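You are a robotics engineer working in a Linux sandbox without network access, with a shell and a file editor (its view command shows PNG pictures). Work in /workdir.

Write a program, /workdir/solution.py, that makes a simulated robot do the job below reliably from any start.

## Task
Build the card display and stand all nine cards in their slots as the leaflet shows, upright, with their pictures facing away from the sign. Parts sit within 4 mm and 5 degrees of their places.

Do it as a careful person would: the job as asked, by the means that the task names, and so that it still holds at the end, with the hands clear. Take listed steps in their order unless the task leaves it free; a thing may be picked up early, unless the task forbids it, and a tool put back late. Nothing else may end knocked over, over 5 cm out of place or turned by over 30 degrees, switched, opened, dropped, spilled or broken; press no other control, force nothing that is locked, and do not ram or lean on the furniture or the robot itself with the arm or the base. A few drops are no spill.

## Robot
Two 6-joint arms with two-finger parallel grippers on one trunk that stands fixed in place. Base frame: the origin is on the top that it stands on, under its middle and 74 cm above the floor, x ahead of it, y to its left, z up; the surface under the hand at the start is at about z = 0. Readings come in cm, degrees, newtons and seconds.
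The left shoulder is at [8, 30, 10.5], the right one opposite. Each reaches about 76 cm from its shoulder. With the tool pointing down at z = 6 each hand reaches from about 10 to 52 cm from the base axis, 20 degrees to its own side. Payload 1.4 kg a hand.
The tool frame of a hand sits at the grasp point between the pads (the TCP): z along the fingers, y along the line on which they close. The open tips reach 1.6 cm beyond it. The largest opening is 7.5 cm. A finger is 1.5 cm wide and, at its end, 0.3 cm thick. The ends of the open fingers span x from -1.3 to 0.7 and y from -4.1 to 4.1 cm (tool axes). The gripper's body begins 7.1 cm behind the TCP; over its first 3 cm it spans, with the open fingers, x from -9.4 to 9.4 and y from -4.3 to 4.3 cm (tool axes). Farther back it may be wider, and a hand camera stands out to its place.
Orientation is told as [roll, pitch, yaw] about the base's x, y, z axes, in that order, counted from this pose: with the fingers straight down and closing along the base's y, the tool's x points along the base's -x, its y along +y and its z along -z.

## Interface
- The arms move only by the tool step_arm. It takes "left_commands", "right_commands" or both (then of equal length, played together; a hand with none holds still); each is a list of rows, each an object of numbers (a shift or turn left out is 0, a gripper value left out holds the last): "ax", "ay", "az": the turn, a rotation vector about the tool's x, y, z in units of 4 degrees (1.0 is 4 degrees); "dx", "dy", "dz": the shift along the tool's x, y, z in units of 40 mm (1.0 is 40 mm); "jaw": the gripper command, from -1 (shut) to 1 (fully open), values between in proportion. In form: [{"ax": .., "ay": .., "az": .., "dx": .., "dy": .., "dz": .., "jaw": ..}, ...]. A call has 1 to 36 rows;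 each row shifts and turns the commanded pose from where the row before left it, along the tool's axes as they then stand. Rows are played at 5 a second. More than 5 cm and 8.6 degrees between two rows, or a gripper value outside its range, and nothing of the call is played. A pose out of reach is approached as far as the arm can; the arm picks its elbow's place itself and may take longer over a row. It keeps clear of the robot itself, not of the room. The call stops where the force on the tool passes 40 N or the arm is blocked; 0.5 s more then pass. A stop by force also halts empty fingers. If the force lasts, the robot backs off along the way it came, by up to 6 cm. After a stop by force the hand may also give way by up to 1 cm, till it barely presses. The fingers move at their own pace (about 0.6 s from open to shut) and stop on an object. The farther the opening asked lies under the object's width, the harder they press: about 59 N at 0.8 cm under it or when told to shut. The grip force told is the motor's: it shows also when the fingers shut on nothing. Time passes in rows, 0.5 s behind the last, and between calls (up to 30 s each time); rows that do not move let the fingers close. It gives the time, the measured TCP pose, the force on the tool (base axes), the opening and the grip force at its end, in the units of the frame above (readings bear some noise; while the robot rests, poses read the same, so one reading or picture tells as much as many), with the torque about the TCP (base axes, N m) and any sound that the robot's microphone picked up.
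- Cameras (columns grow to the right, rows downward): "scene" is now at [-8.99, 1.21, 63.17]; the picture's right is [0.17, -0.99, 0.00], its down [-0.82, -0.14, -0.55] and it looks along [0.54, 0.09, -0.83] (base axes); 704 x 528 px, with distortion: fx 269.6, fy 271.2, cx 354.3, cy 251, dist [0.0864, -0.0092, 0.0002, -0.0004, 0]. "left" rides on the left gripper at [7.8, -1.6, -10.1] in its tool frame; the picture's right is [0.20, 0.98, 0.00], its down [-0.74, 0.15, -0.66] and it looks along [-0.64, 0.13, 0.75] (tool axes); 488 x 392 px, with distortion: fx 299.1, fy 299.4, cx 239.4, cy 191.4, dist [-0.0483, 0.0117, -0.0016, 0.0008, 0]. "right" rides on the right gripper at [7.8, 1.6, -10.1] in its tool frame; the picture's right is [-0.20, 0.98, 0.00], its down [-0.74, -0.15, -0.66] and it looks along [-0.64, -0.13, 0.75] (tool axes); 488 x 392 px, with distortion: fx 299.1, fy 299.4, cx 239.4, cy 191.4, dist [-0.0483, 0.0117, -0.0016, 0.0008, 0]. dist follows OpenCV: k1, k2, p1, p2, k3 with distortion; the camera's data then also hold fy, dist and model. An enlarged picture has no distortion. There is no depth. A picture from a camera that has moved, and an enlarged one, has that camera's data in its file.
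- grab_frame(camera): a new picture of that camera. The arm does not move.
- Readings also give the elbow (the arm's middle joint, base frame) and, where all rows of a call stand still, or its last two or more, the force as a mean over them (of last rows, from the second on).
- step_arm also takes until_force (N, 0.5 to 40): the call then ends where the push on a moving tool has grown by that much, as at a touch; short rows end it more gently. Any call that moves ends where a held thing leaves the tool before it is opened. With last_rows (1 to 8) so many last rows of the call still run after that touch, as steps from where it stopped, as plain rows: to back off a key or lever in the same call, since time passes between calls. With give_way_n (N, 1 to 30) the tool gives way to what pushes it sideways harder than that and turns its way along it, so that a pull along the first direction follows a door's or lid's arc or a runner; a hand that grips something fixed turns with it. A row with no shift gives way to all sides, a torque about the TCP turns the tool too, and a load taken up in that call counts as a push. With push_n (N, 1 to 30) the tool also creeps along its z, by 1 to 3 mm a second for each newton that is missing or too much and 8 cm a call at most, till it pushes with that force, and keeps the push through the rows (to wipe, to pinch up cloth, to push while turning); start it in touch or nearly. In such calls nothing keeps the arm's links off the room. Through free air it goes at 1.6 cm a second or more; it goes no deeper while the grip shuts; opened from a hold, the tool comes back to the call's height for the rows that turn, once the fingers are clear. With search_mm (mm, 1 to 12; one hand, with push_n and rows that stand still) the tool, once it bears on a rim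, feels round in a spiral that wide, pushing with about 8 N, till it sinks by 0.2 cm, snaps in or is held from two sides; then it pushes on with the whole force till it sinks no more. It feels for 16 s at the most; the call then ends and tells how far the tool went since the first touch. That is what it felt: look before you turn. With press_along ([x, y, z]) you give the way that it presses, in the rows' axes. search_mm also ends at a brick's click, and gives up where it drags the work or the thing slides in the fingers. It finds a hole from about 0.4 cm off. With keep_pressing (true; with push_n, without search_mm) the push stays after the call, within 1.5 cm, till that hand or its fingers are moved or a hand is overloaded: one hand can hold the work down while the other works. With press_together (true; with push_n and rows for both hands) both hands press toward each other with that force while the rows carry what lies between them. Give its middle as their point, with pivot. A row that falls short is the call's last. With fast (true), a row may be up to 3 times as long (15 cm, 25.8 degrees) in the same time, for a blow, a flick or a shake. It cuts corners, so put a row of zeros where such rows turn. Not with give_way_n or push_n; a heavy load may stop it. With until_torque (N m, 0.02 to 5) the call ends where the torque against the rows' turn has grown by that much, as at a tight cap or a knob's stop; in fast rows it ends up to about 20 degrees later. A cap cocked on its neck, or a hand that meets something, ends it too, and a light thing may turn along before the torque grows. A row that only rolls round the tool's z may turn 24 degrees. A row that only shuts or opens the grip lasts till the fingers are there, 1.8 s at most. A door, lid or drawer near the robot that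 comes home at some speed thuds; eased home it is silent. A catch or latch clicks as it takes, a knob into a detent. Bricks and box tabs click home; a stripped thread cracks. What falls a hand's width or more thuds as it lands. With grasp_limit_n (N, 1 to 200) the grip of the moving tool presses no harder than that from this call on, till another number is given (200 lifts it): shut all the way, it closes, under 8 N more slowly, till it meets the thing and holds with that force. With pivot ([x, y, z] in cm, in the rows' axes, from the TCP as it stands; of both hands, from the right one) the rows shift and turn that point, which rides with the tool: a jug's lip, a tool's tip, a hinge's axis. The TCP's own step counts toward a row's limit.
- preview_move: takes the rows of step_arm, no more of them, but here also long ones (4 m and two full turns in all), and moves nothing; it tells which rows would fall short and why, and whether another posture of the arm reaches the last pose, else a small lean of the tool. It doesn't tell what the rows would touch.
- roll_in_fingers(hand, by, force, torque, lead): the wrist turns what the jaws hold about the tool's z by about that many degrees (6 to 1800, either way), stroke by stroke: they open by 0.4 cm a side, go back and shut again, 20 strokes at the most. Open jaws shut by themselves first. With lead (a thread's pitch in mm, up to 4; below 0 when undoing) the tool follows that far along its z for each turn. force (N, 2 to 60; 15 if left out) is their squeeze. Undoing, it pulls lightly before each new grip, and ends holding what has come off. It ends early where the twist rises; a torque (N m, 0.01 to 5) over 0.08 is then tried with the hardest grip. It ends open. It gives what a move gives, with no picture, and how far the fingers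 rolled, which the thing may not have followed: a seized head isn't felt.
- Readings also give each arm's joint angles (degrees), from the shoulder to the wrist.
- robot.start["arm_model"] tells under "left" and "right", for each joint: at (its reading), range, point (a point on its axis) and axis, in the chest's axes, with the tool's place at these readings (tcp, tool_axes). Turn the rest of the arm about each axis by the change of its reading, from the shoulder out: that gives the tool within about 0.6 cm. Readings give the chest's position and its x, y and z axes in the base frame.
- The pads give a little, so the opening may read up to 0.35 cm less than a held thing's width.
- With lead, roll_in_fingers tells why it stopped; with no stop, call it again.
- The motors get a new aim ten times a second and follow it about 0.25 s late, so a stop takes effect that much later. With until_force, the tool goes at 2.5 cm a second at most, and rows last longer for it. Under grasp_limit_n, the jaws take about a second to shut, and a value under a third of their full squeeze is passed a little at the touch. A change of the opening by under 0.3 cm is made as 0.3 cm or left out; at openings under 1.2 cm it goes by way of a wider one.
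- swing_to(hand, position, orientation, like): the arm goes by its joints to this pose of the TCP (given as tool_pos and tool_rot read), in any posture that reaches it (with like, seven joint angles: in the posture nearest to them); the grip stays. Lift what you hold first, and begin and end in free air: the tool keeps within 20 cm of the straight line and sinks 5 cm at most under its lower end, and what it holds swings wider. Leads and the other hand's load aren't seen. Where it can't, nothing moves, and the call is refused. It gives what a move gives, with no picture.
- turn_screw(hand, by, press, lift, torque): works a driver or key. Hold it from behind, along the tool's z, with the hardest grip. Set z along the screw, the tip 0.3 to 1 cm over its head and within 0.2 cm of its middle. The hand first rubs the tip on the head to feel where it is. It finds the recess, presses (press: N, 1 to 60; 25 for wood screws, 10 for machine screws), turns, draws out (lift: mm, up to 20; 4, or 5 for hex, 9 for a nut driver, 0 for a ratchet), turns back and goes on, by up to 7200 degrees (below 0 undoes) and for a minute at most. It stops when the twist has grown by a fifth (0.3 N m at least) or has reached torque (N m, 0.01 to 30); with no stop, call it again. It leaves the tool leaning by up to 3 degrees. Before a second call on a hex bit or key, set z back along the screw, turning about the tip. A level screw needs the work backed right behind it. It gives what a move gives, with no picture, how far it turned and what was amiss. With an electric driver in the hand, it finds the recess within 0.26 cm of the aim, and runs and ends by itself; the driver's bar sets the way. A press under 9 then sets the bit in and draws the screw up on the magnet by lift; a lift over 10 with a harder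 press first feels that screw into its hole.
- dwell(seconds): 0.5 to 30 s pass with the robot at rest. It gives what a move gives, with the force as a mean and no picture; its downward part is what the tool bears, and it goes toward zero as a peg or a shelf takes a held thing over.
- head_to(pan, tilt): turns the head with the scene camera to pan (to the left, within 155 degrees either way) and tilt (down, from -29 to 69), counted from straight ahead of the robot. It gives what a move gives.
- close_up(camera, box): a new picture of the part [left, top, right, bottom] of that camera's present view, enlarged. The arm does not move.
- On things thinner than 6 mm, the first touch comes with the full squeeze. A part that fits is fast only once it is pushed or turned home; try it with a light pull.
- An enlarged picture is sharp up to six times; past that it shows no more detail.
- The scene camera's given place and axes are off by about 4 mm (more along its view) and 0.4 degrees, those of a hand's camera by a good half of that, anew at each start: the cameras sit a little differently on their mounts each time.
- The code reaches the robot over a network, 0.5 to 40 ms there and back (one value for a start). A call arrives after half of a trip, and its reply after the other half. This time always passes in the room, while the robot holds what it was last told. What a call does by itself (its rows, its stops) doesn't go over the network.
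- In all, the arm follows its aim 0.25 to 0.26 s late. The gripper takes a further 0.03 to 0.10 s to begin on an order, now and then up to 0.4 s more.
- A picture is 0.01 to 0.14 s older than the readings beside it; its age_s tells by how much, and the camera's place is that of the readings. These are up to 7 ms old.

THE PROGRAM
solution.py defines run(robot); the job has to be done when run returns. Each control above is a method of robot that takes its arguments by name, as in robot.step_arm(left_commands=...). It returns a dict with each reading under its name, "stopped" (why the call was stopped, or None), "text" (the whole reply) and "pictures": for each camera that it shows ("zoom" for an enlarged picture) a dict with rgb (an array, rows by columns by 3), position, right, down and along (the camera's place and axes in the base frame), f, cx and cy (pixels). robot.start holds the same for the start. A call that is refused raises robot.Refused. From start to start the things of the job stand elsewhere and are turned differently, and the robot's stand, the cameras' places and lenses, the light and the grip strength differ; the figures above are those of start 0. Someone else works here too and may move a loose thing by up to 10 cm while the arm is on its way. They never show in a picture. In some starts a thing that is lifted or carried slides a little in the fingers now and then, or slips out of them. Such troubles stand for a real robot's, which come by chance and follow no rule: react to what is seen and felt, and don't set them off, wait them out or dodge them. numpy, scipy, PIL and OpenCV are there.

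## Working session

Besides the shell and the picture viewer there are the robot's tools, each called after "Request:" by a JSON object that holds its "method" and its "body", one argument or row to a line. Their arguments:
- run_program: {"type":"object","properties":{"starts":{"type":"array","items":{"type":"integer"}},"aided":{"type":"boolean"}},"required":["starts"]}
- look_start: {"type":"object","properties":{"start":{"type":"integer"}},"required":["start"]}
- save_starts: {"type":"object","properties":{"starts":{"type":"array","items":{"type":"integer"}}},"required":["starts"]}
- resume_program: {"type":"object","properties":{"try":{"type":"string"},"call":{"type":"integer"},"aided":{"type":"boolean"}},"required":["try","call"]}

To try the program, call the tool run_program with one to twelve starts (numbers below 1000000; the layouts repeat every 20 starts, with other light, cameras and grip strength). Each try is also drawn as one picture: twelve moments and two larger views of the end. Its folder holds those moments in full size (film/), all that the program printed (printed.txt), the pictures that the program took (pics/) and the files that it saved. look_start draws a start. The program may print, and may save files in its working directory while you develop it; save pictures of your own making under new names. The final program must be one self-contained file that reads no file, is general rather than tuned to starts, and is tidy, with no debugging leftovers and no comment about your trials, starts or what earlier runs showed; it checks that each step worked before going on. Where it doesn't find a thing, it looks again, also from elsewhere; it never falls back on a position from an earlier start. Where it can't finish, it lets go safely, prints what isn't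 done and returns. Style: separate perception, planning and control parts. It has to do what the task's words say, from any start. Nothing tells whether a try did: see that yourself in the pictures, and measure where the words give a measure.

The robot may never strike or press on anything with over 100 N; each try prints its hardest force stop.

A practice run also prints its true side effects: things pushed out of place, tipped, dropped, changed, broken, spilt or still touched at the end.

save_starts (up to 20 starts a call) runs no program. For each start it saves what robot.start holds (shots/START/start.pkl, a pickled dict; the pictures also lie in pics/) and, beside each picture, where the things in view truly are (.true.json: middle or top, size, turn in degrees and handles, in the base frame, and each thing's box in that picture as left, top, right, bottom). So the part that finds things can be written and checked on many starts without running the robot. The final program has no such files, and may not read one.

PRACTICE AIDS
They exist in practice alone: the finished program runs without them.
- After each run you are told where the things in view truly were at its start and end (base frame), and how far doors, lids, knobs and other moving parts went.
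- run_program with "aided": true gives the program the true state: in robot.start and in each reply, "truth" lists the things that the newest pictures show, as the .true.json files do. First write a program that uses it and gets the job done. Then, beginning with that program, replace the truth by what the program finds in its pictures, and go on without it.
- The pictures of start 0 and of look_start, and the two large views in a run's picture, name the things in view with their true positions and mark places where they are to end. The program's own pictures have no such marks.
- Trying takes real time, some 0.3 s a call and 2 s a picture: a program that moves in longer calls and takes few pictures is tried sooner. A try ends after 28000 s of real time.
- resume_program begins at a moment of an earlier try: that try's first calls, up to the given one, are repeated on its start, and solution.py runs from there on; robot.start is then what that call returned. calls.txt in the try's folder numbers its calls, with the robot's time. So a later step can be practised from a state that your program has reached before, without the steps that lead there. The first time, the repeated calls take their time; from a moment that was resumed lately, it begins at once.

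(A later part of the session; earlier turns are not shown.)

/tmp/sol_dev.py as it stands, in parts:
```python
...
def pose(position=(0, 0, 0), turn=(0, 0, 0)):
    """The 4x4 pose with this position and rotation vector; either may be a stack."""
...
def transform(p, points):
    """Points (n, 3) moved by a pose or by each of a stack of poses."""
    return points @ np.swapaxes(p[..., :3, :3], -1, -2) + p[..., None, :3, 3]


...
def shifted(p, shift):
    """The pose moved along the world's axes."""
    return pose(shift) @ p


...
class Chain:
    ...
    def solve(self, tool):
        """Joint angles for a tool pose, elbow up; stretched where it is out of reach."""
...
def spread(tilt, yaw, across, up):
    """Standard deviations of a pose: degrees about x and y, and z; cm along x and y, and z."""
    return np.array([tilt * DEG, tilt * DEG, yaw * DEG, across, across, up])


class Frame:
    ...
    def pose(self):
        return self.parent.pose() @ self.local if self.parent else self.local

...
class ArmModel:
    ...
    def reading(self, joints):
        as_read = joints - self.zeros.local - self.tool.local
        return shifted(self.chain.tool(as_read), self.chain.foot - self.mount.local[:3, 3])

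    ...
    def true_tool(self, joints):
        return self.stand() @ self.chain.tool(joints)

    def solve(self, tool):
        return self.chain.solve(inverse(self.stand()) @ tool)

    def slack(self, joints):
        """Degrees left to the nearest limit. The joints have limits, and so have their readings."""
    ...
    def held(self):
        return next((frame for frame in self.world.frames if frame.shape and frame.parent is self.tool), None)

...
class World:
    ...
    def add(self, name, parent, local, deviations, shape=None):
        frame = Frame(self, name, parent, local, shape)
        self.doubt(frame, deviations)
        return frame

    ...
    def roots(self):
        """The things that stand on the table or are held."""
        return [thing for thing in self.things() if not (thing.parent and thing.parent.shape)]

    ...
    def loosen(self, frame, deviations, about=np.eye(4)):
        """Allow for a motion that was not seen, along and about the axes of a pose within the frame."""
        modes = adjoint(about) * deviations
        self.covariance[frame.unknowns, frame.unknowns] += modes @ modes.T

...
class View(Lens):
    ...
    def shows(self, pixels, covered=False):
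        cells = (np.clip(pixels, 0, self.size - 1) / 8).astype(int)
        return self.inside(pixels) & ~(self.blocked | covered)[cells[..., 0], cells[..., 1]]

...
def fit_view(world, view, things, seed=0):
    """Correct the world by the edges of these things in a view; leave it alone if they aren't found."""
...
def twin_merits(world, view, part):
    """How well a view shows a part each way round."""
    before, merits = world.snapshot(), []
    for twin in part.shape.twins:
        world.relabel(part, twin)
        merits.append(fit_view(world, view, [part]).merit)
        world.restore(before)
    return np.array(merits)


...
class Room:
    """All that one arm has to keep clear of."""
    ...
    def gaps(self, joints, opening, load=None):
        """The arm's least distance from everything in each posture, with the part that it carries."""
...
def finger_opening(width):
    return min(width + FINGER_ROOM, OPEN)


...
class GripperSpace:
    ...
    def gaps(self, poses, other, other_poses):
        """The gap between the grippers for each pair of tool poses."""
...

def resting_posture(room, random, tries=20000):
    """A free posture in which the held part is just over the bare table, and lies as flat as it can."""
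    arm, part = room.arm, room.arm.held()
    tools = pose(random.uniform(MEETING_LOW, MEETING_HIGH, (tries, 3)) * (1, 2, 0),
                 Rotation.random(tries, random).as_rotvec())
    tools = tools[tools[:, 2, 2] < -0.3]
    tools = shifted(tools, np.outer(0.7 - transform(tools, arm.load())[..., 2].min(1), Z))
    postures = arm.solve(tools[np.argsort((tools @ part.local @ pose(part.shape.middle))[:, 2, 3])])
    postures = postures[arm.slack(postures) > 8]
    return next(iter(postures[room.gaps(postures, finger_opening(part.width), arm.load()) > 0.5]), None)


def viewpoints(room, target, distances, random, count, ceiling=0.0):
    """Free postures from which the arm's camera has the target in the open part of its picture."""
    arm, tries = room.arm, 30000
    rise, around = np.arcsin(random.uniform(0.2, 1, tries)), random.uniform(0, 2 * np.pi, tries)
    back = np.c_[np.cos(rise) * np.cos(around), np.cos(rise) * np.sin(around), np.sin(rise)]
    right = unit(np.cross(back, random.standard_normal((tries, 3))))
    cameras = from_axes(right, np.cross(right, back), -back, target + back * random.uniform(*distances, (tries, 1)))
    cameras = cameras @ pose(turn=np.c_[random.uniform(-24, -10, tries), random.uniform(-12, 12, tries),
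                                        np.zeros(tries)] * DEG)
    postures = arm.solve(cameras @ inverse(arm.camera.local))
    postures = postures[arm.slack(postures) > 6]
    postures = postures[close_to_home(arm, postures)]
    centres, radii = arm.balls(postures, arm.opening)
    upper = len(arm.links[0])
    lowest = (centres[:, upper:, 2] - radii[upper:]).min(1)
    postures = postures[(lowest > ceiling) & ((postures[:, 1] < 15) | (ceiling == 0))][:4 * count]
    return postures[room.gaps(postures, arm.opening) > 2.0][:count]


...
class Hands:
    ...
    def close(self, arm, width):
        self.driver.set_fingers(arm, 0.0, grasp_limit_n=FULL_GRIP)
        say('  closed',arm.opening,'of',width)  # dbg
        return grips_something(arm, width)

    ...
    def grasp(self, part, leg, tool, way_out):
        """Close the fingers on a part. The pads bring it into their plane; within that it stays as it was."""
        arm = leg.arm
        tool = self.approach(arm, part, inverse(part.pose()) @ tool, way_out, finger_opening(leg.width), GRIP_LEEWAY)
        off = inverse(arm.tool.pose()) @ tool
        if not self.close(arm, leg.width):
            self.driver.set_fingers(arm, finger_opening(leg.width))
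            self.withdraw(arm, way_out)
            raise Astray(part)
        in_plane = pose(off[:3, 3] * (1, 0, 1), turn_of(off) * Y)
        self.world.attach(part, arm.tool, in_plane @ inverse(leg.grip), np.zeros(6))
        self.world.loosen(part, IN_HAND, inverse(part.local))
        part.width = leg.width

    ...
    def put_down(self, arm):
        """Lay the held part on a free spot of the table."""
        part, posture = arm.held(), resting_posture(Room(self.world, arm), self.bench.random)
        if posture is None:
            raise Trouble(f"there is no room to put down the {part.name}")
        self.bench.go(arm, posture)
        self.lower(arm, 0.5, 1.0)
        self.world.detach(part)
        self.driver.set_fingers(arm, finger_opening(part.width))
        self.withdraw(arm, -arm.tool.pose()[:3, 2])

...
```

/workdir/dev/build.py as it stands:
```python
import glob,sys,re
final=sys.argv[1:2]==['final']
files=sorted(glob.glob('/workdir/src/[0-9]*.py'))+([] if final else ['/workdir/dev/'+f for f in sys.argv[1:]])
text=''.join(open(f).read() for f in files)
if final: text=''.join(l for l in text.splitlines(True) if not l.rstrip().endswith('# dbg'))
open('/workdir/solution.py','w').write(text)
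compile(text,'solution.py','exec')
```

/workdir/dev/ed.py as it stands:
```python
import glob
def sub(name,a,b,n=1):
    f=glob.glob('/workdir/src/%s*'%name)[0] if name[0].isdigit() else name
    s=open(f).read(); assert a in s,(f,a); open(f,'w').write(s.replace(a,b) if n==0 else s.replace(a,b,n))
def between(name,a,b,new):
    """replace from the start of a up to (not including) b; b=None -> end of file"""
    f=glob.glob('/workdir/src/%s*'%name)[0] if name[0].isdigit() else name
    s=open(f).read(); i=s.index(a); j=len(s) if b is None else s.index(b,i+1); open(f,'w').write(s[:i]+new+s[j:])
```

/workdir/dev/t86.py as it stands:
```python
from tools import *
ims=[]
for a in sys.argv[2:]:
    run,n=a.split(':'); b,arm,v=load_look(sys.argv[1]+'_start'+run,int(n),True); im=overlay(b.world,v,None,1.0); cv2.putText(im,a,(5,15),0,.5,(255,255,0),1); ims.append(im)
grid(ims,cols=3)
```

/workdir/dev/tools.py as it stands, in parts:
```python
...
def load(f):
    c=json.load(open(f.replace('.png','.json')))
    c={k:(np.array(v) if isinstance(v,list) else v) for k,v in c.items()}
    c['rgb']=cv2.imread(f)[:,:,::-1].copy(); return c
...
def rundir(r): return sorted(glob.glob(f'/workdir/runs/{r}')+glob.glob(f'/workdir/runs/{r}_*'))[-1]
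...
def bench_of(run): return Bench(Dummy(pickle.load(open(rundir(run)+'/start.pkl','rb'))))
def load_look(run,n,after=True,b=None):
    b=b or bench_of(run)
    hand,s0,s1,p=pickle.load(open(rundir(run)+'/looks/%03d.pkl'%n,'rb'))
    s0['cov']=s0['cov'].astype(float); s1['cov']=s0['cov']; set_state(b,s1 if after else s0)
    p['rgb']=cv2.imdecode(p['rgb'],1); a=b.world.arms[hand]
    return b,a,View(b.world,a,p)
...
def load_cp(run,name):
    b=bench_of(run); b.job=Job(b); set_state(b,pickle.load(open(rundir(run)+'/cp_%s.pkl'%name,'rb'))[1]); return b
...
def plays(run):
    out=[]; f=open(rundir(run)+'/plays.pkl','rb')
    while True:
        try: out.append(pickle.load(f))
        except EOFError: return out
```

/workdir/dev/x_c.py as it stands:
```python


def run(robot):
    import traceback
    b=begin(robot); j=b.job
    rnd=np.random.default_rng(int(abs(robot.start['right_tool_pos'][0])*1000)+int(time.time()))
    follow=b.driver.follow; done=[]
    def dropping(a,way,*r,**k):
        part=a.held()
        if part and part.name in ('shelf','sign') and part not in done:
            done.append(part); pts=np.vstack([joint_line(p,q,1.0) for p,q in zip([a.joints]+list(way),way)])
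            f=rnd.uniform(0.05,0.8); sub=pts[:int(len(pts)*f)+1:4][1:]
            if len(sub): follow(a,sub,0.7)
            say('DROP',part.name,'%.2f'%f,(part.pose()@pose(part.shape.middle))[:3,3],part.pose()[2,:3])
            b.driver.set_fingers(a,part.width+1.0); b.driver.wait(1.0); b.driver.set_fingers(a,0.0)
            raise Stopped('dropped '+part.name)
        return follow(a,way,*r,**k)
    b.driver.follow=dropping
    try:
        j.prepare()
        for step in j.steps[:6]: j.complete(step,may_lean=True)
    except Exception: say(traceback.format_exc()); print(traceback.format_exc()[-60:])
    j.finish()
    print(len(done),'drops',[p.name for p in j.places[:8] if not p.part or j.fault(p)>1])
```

View /workdir/view/a.png

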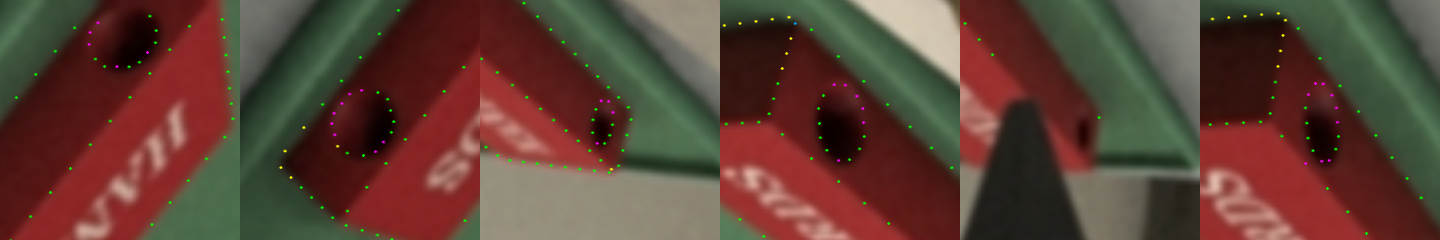

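```bash
cd /workdir; grep -A400 "found shelf \[ 54.22" runs/060_start114/log.txt | grep -v "way 2.8\|doubt" | cut -c1-170 | head -70; sed -n '/^def rake_stroke/,/^def leaflet_stroke/p' src/55*
```

```text
found shelf [ 54.22 -22.41   1.39] [-0.02 -0.04 -1.  ] 0.0 was [ 51.09 -20.44  11.05] 0.0
  [387] look left z1.0 
  [389] look right z1.0 base 134/0.78 shelf 22/0.59
> fill t=101
plan front shelf -inf []
leaflet stroke 461 [6.5 5.8 4.6 4.5 3.1 6.  2.8 3.3 6.7 2.8 4.5 6.2] [-0.56  0.42 -0.71]
   drag [  42.59  -38.57 -172.79] [  42.32  -38.55 -172.9 ] [-0.01 -0.41  0.16] z 0.33 0.0
   drag [  42.11  -38.9  -172.78] [  41.99  -38.93 -172.9 ] [-0.03 -0.57  0.15] z 0.33 0.0
   drag [  41.6   -39.39 -172.87] [  41.66  -39.3  -172.9 ] [-0.04 -0.52  0.35] z 0.34 0.0
   drag [  41.42  -39.64 -172.77] [  41.33  -39.68 -172.9 ] [-0.05 -0.65  0.32] z 0.36 0.0
   drag [  41.19  -40.02 -172.66] [  41.    -40.05 -172.9 ] [-0.08 -0.92  0.36] z 0.52 0.0
   drag [  40.78  -40.42 -172.86] [  40.67  -40.43 -172.9 ] [-0.07 -1.08  0.36] z 0.52 0.0
   drag [  40.5   -40.72 -172.75] [  40.34  -40.8  -172.9 ] [-0.07 -1.29  0.2 ] z 0.64 0.0
   drag [  40.02  -41.2  -172.65] [  40.01  -41.18 -172.9 ] [-0.11 -1.3   0.31] z 0.63 0.0
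   drag [  39.62  -41.61 -172.94] [  39.68  -41.55 -172.9 ] [-0.09 -1.24  0.41] z 0.61 0.0
   drag [  39.3   -41.94 -172.94] [  39.34  -41.93 -172.9 ] [-0.07 -1.18  0.39] z 0.66 0.0
   drag [  38.93  -42.43 -173.03] [  39.01  -42.3  -172.9 ] [-0.05 -1.12  0.67] z 0.67 0.0
   drag [  38.78  -42.61 -172.92] [  38.68  -42.68 -172.9 ] [-0.01 -1.24  0.48] z 0.74 0.0
   drag [  38.37  -43.15 -172.81] [  38.35  -43.05 -172.9 ] [-0.03 -1.29  0.76] z 0.76 0.0
   drag [  38.08  -43.5  -172.6 ] [  38.02  -43.43 -172.9 ] [-0.08 -1.39  1.06] z 0.75 0.0
  [409] look right z1.0 
leaflet [ 53.58 -52.21 145.28] [ 52.78 -52.01 145.26] (np.float64(125.0), np.float64(0.6586932135820389), np.float64(26.086651697754863))
leaflet [ 53.58 -52.21 145.28] [ 53.58 -52.21 145.28] None
  [411] look right z1.0 
leaflet [ 53.58 -52.21 145.28] [ 52.78 -51.82 145.23] (np.float64(137.0), np.float64(0.6496350364963503), np.float64(27.349999999999998))
plan front shelf -inf []
  [413] look right z1.0 base 179/0.90 shelf 95/0.42X shelf 72/0.87 shelf 58/0.60 sign 60/0.70
  [415] look right z1.0 base 190/0.75 shelf 127/0.27X shelf 130/0.95 shelf 111/0.91 sign 78/0.64
  [417] look right z1.0 base 253/0.86 shelf 94/0.61 shelf 151/1.00 shelf 153/0.99 sign 64/0.91
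TROUBLE Trouble there is no way to bring the front shelf
> fill t=108
plan front shelf -inf []
  [421] look right z1.0 base 107/0.89 shelf 138/0.24X shelf 129/0.91 shelf 109/0.92 sign 95/0.65
  [423] look right z1.0 base 35/0.80 shelf 140/0.22X shelf 151/0.94 shelf 120/0.82 sign 97/0.68
  [425] look right z1.0 base 144/0.89 shelf 118/0.65 shelf 152/0.99 shelf 153/0.99 sign 81/0.92
TROUBLE Trouble there is no way to bring the front shelf
> fill t=111
plan front shelf -9.56 [('right', array([-7.  ,  0.  , -0.65]), array([0.74, 0.  , 0.67])), ('left', array([0. , 0. , 0.8]), array([-0.41,  0.  ,  0.91])), ('right', arra
> take t=112
  [429] look right z1.0 base 148/0.80 shelf 119/0.16X shelf 41/1.00 shelf 40/0.97 sign 42/0.69
TROUBLE Astray the shelf is not where it should be
  [433] look right z1.0 base 146/0.85 shelf 104/0.32X shelf 10/0.90X sign 68/0.95
  [435] look right z1.0 base 197/0.84 shelf 109/0.22X shelf 130/0.97 shelf 87/0.92 sign 77/0.67
> fill t=114
plan front shelf -7.30 [('right', array([-10.  ,   0.  ,  -0.65]), array([0.74, 0.  , 0.67])), ('left', array([0. , 0. , 0.8]), array([-0.41,  0.  ,  0.91])), ('right', a
> take t=114
  [437] look right z1.0 base 152/0.93 shelf 52/0.18X shelf 144/0.96 shelf 91/0.94 sign 65/0.83
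TROUBLE Astray the shelf is not where it should be
  [441] look right z1.0 base 190/0.86 shelf 111/0.29X shelf 115/0.93 shelf 81/0.68 sign 52/0.90
  [443] look right z1.0 base 140/0.94 shelf 106/0.12X shelf 101/0.77 shelf 95/0.52X sign 60/0.94
  tracked shelf 0.16 0.17 -> 0.74 0.63 [ 0.66  1.41 -0.17]
  [445] look right z1.0 base 130/0.70 shelf 76/0.74 shelf 117/1.00 shelf 129/1.00 sign 63/0.86
> fill t=117
plan front shelf -8.48 [('right', array([-7.  ,  0.  , -0.65]), array([0.74, 0.  , 0.67])), ('left', array([0. , 0. , 0.8]), array([-0.41,  0.  ,  0.91])), ('right', arra
> take t=117
  [447] look right z1.0 base 159/0.77 shelf 52/0.62 shelf 131/0.95 shelf 81/0.97 sign 76/0.83
  approach right shelf way 20 moved [-0.01 -0.01 -0.  ] match 0.618090869142459
  closed 3.75 of 3.6
  [454] look right z1.0 base 148/0.83 shelf 79/0.26X shelf 99/0.98 shelf 69/0.98 sign 26/0.69
  in hand shelf 0.0 [ 0. -0.  0.] [-0. -0.  0.]
  [455] look right z1.0 base 149/0.83 shelf 97/0.27X shelf 99/0.99 shelf 69/0.98 sign 26/0.68
  in hand shelf 0.0 [-0. -0. -0.] [-0.  0. -0.]
  [458] look left z1.0 base 207/0.81 shelf 87/0.51X shelf 18/0.30X sign 40/0.99
  other hand 0.0
TROUBLE Astray the shelf is not where it should be
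  closed 3.75 of 3.6
> fill t=119
  [463] look left z1.0 base 234/0.77 white tray 397/0.79 shelf 53/0.67 shelf 85/1.00 shelf 71/1.00 sign 21/0.97
plan front shelf -3.99 [('right', array([-7.13, -0.  ,  0.41]), array([ 0.76, -0.01,  0.66])), ('left', array([0. , 0. , 0.8]), array([-0.59,  0.  ,  0.81])), ('right', a
> hand_over t=121
def rake_stroke(world, arm, part, random):
    """Tool poses in which the shut fingers, set behind a shelf, swing its near end closer; and the shelf's poses."""
    now = part.pose()
    middle = flat_poses(flat_row(now @ pose(part.shape.middle)), transform(now, part.shape.skin)[:, 2].min())
    end, face = np.sign(transform(inverse(middle), arm.chain.foot[None])[0, :2])
    _, far_side, top = np.abs(transform(inverse(middle) @ now, part.shape.skin)).max(0)
    pivot, tip = transform(middle, np.array([(-end * RAKE_PIVOT, 0, 0),
                                             (end * RAKE_POINT, -face * far_side, top - RAKE_DEPTH)]))
    swings = pose(pivot, np.outer(np.arange(0, 31, 1.0) * DEG * end * face, Z)) @ pose(-pivot)
    towards = face * middle[:3, 1]
    loose = [thing for thing in world.things() if thing.shape.weight and thing is not part]
    free = footprint_gaps(shifted(swings @ middle, 1.4 * towards), part.shape, loose) > 1.6
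    swings = swings[:int(np.cumprod(free).sum())]
    if len(swings) < 7:
        return None, None
    tools, fingers = fingertip_poses(arm, tip, random), finger_balls(0.0)
    behind = np.zeros(len(tools))
    for _ in range(14):
        points = transform(shifted(tools, -np.outer(behind, towards)), fingers[:, :3])
        behind += 0.15 * ((box_distances(points, *world.boxes([part])) - fingers[:, 3]).min(1) < 0.25)
    tools, room = shifted(tools, -np.outer(behind, towards)), Room(world, arm, [part], other_arm=False)
    shifts = np.vstack([np.zeros(3), transform(swings, tip[None])[:, 0] - tip + 0.7 * towards])
    slack, gaps = np.full(len(tools), 15.0), np.where(behind < 2.0, 0.6, 0.0)
    for shift in np.vstack([shifts[::6], shifts[-1], shifts[[0, -1]] + 3 * Z]):
        postures = arm.solve(shifted(tools, shift))
        slack = np.minimum(slack, arm.slack(postures))
        fine = (slack > 1.5) & (gaps > 0.15)
        gaps[fine] = np.minimum(gaps[fine], room.gaps(postures[fine], 0.0))
    fine = (slack > 1.5) & (gaps > 0.15)
    if not fine.any():
        return None, None
    merits = -1.5 * behind[fine] - 0.3 / gaps[fine] - 3 / slack[fine]
    say('rake',fine.sum(),'gap %.2f slack %.1f behind %.2f'%tuple(v[fine][merits.argmax()] for v in (gaps,slack,behind)),'swing',len(swings),tools[fine][merits.argmax()][:3,2]@middle[:3,:3])  # dbg
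    return shifted(tools[fine][merits.argmax()], shifts), swings @ now


LEAFLET_TOUCH, LEAFLET_PIVOT = np.array([18.0, 2.6, 4.5]), np.array([-20.0, 8.0, 0.0])
LEAFLET_PUSH = 4.5       # one end goes this far, so that the leaflet's middle stays well within 5 cm of its place


def leaflet_stroke(world, arm, leaflet, random):
```

```bash
cd /workdir; grep -A400 "> hand_over t=121" runs/060_start114/log.txt | grep -v "way 2.8\|doubt" | cut -c1-170 | head -40; cd dev; python3 t86.py 060 114:417 114:425 114:447 114:454 114:458 114:463
```

```text
> hand_over t=121
  [469] look right z1.0 base 180/0.83 white tray 22/0.91 shelf 79/0.35X
  in hand shelf 0.0 [-0. -0. -0.] [-0.  0. -0.]
  [470] look right z1.0 base 180/0.81 white tray 22/0.91 shelf 75/0.33X
  in hand shelf 0.0 [-0. -0.  0.] [-0.  0. -0.]
  [472] look left z1.0 base 239/0.83 white tray 86/0.75 shelf 80/0.46X shelf 20/0.82 shelf 26/0.60 sign 23/1.00
  other hand 0.0
TROUBLE Astray the shelf is not where it should be
  closed 3.75 of 3.6
> fill t=123
plan front shelf -4.19 [('right', array([-7.13, -0.  ,  0.4 ]), array([ 0.75, -0.01,  0.66])), ('left', array([0. , 0. , 0.8]), array([-0.41,  0.  ,  0.91])), ('right', a
> hand_over t=123
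  [477] look right z1.0 base 50/0.93 white tray 12/0.80 shelf 75/0.26X
  in hand shelf 0.0 [-0. -0. -0.] [-0.  0. -0.]
  [478] look right z1.0 base 52/0.91 white tray 13/0.88 shelf 95/0.20X
  in hand shelf 0.0 [-0. -0. -0.] [-0. -0.  0.]
  [481] look left z1.0 base 125/0.62 white tray 303/0.90 shelf 104/0.53X sign 12/1.00
  other hand 0.0
Traceback (most recent call last):
  File "solution.py", line 3296, in run
    for step in j.steps[:6]: j.complete(step,may_lean=True)
                             ~~~~~~~~~~^^^^^^^^^^^^^^^^^^^^
  File "solution.py", line 3101, in complete
    self.persist(self.fill, place)
    ~~~~~~~~~~~~^^^^^^^^^^^^^^^^^^
  File "solution.py", line 3128, in persist
    return action(*arguments)
  File "solution.py", line 3259, in g
    say('>',name,'t=%.0f'%time.process_time()); r=f(self,*a,**k); b=self.bench
                                                  ~^^^^^^^^^^^^^
  File "solution.py", line 3046, in fill
    self.hands.hand_over(giver.arm, leg)
    ~~~~~~~~~~~~~~~~~~~~^^^^^^^^^^^^^^^^
  File "solution.py", line 3259, in g
    say('>',name,'t=%.0f'%time.process_time()); r=f(self,*a,**k); b=self.bench
                                                  ~^^^^^^^^^^^^^
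  File "solution.py", line 2730, in hand_over
    self.inspect(giver)
    ~~~~~~~~~~~~^^^^^^^
  File "solution.py", line 2696, in inspect
```

View /workdir/view/a.png

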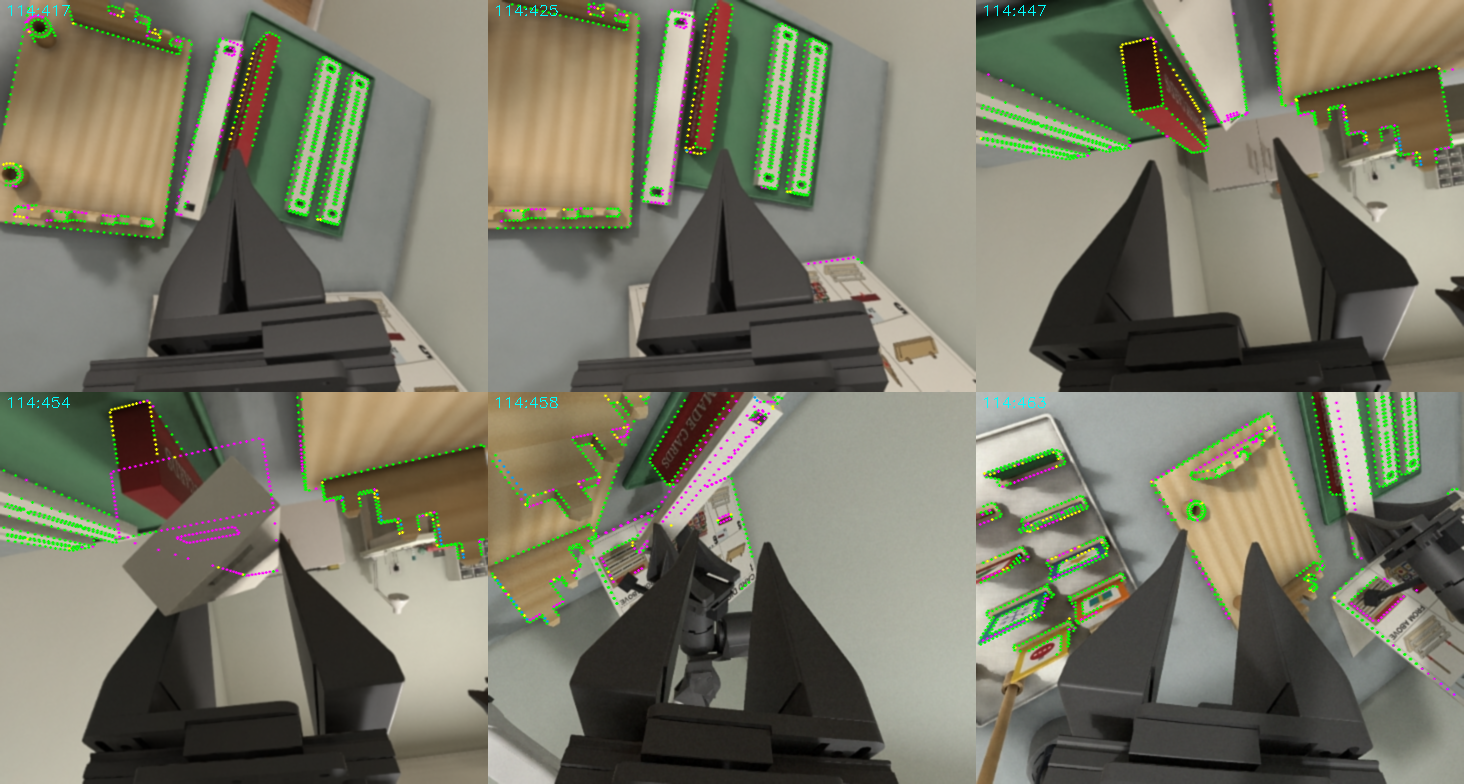

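```bash
cd /workdir; cat runs/05[01]_start*/log.txt runs/060*/log.txt | grep -E "^  closed" | awk '{print $4, $2}' | sort -k1,1n -k2,2n | uniq -c | awk '{a[$2]=a[$2]" "$3"x"$1} END{for(k in a) print k":"a[k]}'; cd dev; python3 - <<'E'
from tools import *
b=bench_of('060_start114'); P=plays('060_start114'); arm=b.right
for p in P[-12:]: print(p['n'],p['hand'],p['by'],p['held'],b.world.arms[p['hand']].reading(p['q'])[:3,3])
E
head -22 ../src/00_head.py; sed -n '/^def footprint_gaps/,/^def /p' ../src/55*
```

```text
1.2: 1.04x6 1.05x20 1.06x25 1.07x7
3.6: 0.0x23 3.48x3 3.49x3 3.5x23 3.51x24 3.52x12 3.53x17 3.54x13 3.55x15 3.56x7 3.57x2 3.58x1 3.6x2 3.75x3 3.78x1
0.9: 0.79x1 0.8x8 0.81x32 0.82x37 0.83x17 0.84x9
0.24: 0.13x30 0.14x120 0.15x111 0.16x21 0.17x2
4.5: 4.42x1 4.43x2
2.2: 0.0x5 2.13x4 2.14x11 2.15x19 2.16x39 2.17x13 2.18x7
1.52: 1.48x5 1.49x10 1.5x19 1.51x7 1.52x1
457 left follow<dropping None [50.34  0.92 19.62]
462 left follow<dropping None [35.58  3.86 31.39]
465 left follow<dropping None [39.52 45.6  41.16]
468 right follow<dropping shelf [34.64 -7.88 19.64]
471 left follow<dropping None [38.43 20.57 24.75]
476 right follow<dropping shelf [37.74 -3.84 15.38]
480 left follow<dropping None [40.64  7.21 21.97]
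482 left follow<dropping None [39.63 45.57 41.26]
484 right follow<dropping shelf [46.76 20.68  3.76]
485 right glide<lower shelf [46.5  20.63  2.66]
487 right glide<withdraw None [46.17 17.85  4.28]
489 right follow<dropping None [ 39.43 -45.65  41.58]
"""Build the card display and stand the nine cards in it.

The program has these parts, in this order:
  geometry    rigid motions
  kit         the shapes of the parts, and the leaflet's plan
  kinematics  the arms and the room that they take
  perception  a filter that fits the shapes to the edges in the hand cameras' pictures,
              and so learns both where the parts are and how the arms' readings err
  planning    grasps, viewpoints and paths that keep clear of everything
  control     joint moves that make up for the joints' friction
  task        the steps of the leaflet, each checked before the next

Lengths are in cm. Joint angles are in degrees, other angles in radians.
"""
import itertools

import cv2
import numpy as np
from scipy import ndimage
from scipy.optimize import linear_sum_assignment
from scipy.spatial import ConvexHull
from scipy.spatial.transform import Rotation
def footprint_gaps(poses, shape, things):
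    """How far a shape at each of these poses is from the things, seen from above; below zero where they overlap."""
    half, gaps = np.ptp(shape.skin, axis=0)[:2] / 2, np.full(poses.shape[:-2], 50.0)
    for thing in things:
        frame = flat_poses(flat_row(thing.pose()))
        outline = transform(inverse(frame) @ thing.pose(), thing.shape.skin)
        other = np.ptp(outline, axis=0)[:2] / 2
        relative = inverse(frame @ pose((outline.min(0) + outline.max(0)) / 2)) @ poses
        turn, shift = relative[..., :2, :2], relative[..., :2, 3]
        apart = np.maximum(np.abs(shift) - other - np.abs(turn) @ half,
                           np.abs(np.einsum("...ij,...i->...j", turn, shift)) - half - other @ np.abs(turn))
        gaps = np.minimum(gaps, apart.max(-1))
    return gaps


def awkwardness(rows, arm):
```

```bash
cd /workdir/dev; cat > e15.py <<'E'
from ed import *
between('50','def resting_posture','def viewpoints','''def resting_posture(world, arm, random, tries=40000):
    """A free posture in which the held part is just over the bare table, and lies as flat as it can.

    The table's edges are not known, but it is sure to be there between the robot's stand and what stands on it.
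    """
    part, standing = arm.held(), [transform(root.pose(), root.shape.skin) for root in world.roots() if not root.parent]
    borders = ConvexHull(np.vstack([np.zeros(3), *standing])[:, :2]).equations
    tools = pose(random.uniform((10, -60, 0), (70, 40, 0), (tries, 3)), Rotation.random(tries, random).as_rotvec())
    tools = tools[tools[:, 2, 2] < -0.3]
    tools = shifted(tools, np.outer(0.7 - transform(tools, arm.load())[..., 2].min(1), Z))
    middles = (tools @ part.local @ pose(part.shape.middle))[:, :3, 3]
    inside = (middles[:, :2] @ borders[:, :2].T + borders[:, 2]).max(1) < -2
    postures = arm.solve(tools[inside][np.argsort(middles[inside, 2])])
    postures = postures[arm.slack(postures) > 8]
    return next(iter(postures[Room(world, arm).gaps(postures, finger_opening(part.width), arm.load()) > 0.5]), None)


''')
sub('75','resting_posture(Room(self.world, arm), self.bench.random)','resting_posture(self.world, arm, self.bench.random)')
sub('75','''        if not self.close(arm, leg.width):
            self.driver''','''        if not self.close(arm, leg.width) or arm.opening > leg.width + 0.1:      # missed, or caught askew
            self.driver''')
sub('40','''    """How well a view shows a part each way round."""''','''    """How well a view shows a part each way round. A hole counts for it even if only half of its rim shows."""''')
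sub('40','''        merits.append(fit_view(world, view, [part]).merit)
''','''        fit = fit_view(world, view, [part])
        merits.append(fit.total * (fit.overall - 0.25))
''')
E
python3 e15.py; grep -n "def roots" -A6 ../src/40*; cat > t103.py <<'E'
from tools import *
for run in ('051_start110','051_start100','051_start107','051_start103'):
    seen=set()
    for f in sorted(glob.glob(rundir(run)+'/cp_take*.pkl'),key=lambda f:int(f.split('take')[-1][:-4])):
        b=load_cp(run,os.path.basename(f)[3:-4]); a=[a for a in b.world.arms.values() if a.held()]
        if not a: continue
        a=a[0]; key=(a.hand,a.held().name.split()[-1])
        if key in seen: continue
        seen.add(key); t=time.time(); q=resting_posture(b.world,a,b.random)
        P=None if q is None else a.true_tool(q)@a.held().local@pose(a.held().shape.middle)
        print(run,key,None if q is None else (P[:3,3],P[2,:3]),'%.1f'%(time.time()-t))
for run,ns in (('060_start116',(622,624,626)),('060_start117',(674,676,678))):
    for n in ns:
        b,arm,v=load_look(run,n,True); b.sign.known=True; b.world.loosen(b.sign,spread(1,1,.2,.2)); print(run,n,twin_merits(b.world,v,b.sign))
E
python3 t103.py
```

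```text
173:    def roots(self):
174-        """The things that stand on the table or are held."""
175-        return [thing for thing in self.things() if not (thing.parent and thing.parent.shape)]
176-
177-    def family(self, root):
178-        return [frame for frame in self.frames
179-                if frame.shape and (frame.known or frame is root) and root in frame.lineage()]
051_start110 ('left', 'side') (array([51.72,  2.22,  3.32]), array([-0.87, -0.06,  0.49])) 0.3
051_start110 ('right', 'side') (array([62.9 , -8.19,  2.99]), array([0.89, 0.01, 0.45])) 0.3
051_start110 ('right', 'shelf') (array([ 60.46, -51.76,   2.48]), array([0.05, 0.19, 0.98])) 0.4
051_start110 ('right', 'post') (array([ 18.03, -28.44,   3.  ]), array([-0.98, -0.05,  0.18])) 0.3
051_start110 ('right', 'sign') (array([ 56.74, -14.99,   4.  ]), array([0.08, 0.63, 0.77])) 0.6
051_start110 ('right', 'card') (array([ 20.52, -25.36,   3.34]), array([ 0.11, -0.85,  0.51])) 0.3
051_start110 ('left', 'card') (array([ 21.94, -29.57,   2.91]), array([ 0.08, -0.9 ,  0.44])) 0.2
051_start100 ('left', 'side') (array([51.62,  2.28,  3.33]), array([-0.87, -0.06,  0.49])) 0.2
051_start100 ('right', 'shelf') (array([ 62.77, -54.14,   2.53]), array([-0.05,  0.19,  0.98])) 0.3
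051_start100 ('right', 'post') (array([ 18.03, -28.44,   2.87]), array([-0.99, -0.05,  0.16])) 0.3
051_start100 ('right', 'sign') (array([ 42.3 , -37.69,   3.37]), array([ 0.03, -0.18,  0.98])) 0.4
051_start100 ('right', 'card') (array([ 56.75, -21.68,   2.92]), array([0.01, 0.87, 0.49])) 0.4
051_start100 ('left', 'card') (array([ 21.86, -29.49,   2.92]), array([ 0.08, -0.9 ,  0.44])) 0.3
051_start107 ('right', 'side') (array([62.72, -8.62,  3.06]), array([0.89, 0.02, 0.46])) 0.4
051_start107 ('left', 'side') (array([ 20.26, -23.58,   4.57]), array([-0.85, -0.43,  0.31])) 0.2
051_start107 ('right', 'shelf') (array([ 23.35, -24.51,   2.19]), array([-0.02, -0.27,  0.96])) 0.3
051_start107 ('right', 'post') (array([ 17.98, -28.26,   3.27]), array([-0.98, -0.05,  0.2 ])) 0.2
051_start107 ('right', 'sign') (array([ 57.99, -49.06,   3.53]), array([ 0.05, -0.19,  0.98])) 0.3
051_start107 ('right', 'card') (array([ 55.47, -21.25,   2.98]), array([-0.03,  0.87,  0.49])) 0.2
051_start107 ('left', 'card') (array([ 21.93, -24.83,   3.43]), array([0.16, 0.85, 0.5 ])) 0.2
051_start103 ('left', 'side') (array([51.68,  2.04,  3.3 ]), array([-0.87, -0.06,  0.49])) 0.4
051_start103 ('right', 'shelf') (array([ 56.67, -43.73,   2.68]), array([0.06, 0.2 , 0.98])) 0.5
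051_start103 ('right', 'post') (array([ 18.03, -28.44,   2.91]), array([-0.98, -0.05,  0.17])) 0.3
051_start103 ('right', 'sign') (array([ 52.83, -45.1 ,   3.45]), array([0.03, 0.62, 0.78])) 0.4
051_start103 ('right', 'card') (array([ 22.13, -23.42,   3.21]), array([ 0.06, -0.85,  0.52])) 0.3
051_start103 ('left', 'card') (array([52.56,  0.61,  3.02]), array([0.47, 0.87, 0.17])) 0.2
060_start116 622 [73.32 76.36]
060_start116 624 [67.39 74.08]
060_start116 626 [47.22 51.43]
060_start117 674 [73.75 70.22]
060_start117 676 [63.5  60.57]
060_start117 678 [54.66 52.8 ]
```

```bash
cd /workdir/dev; python3 build.py x_common.py x_a.py
```

```text
(no output)
```

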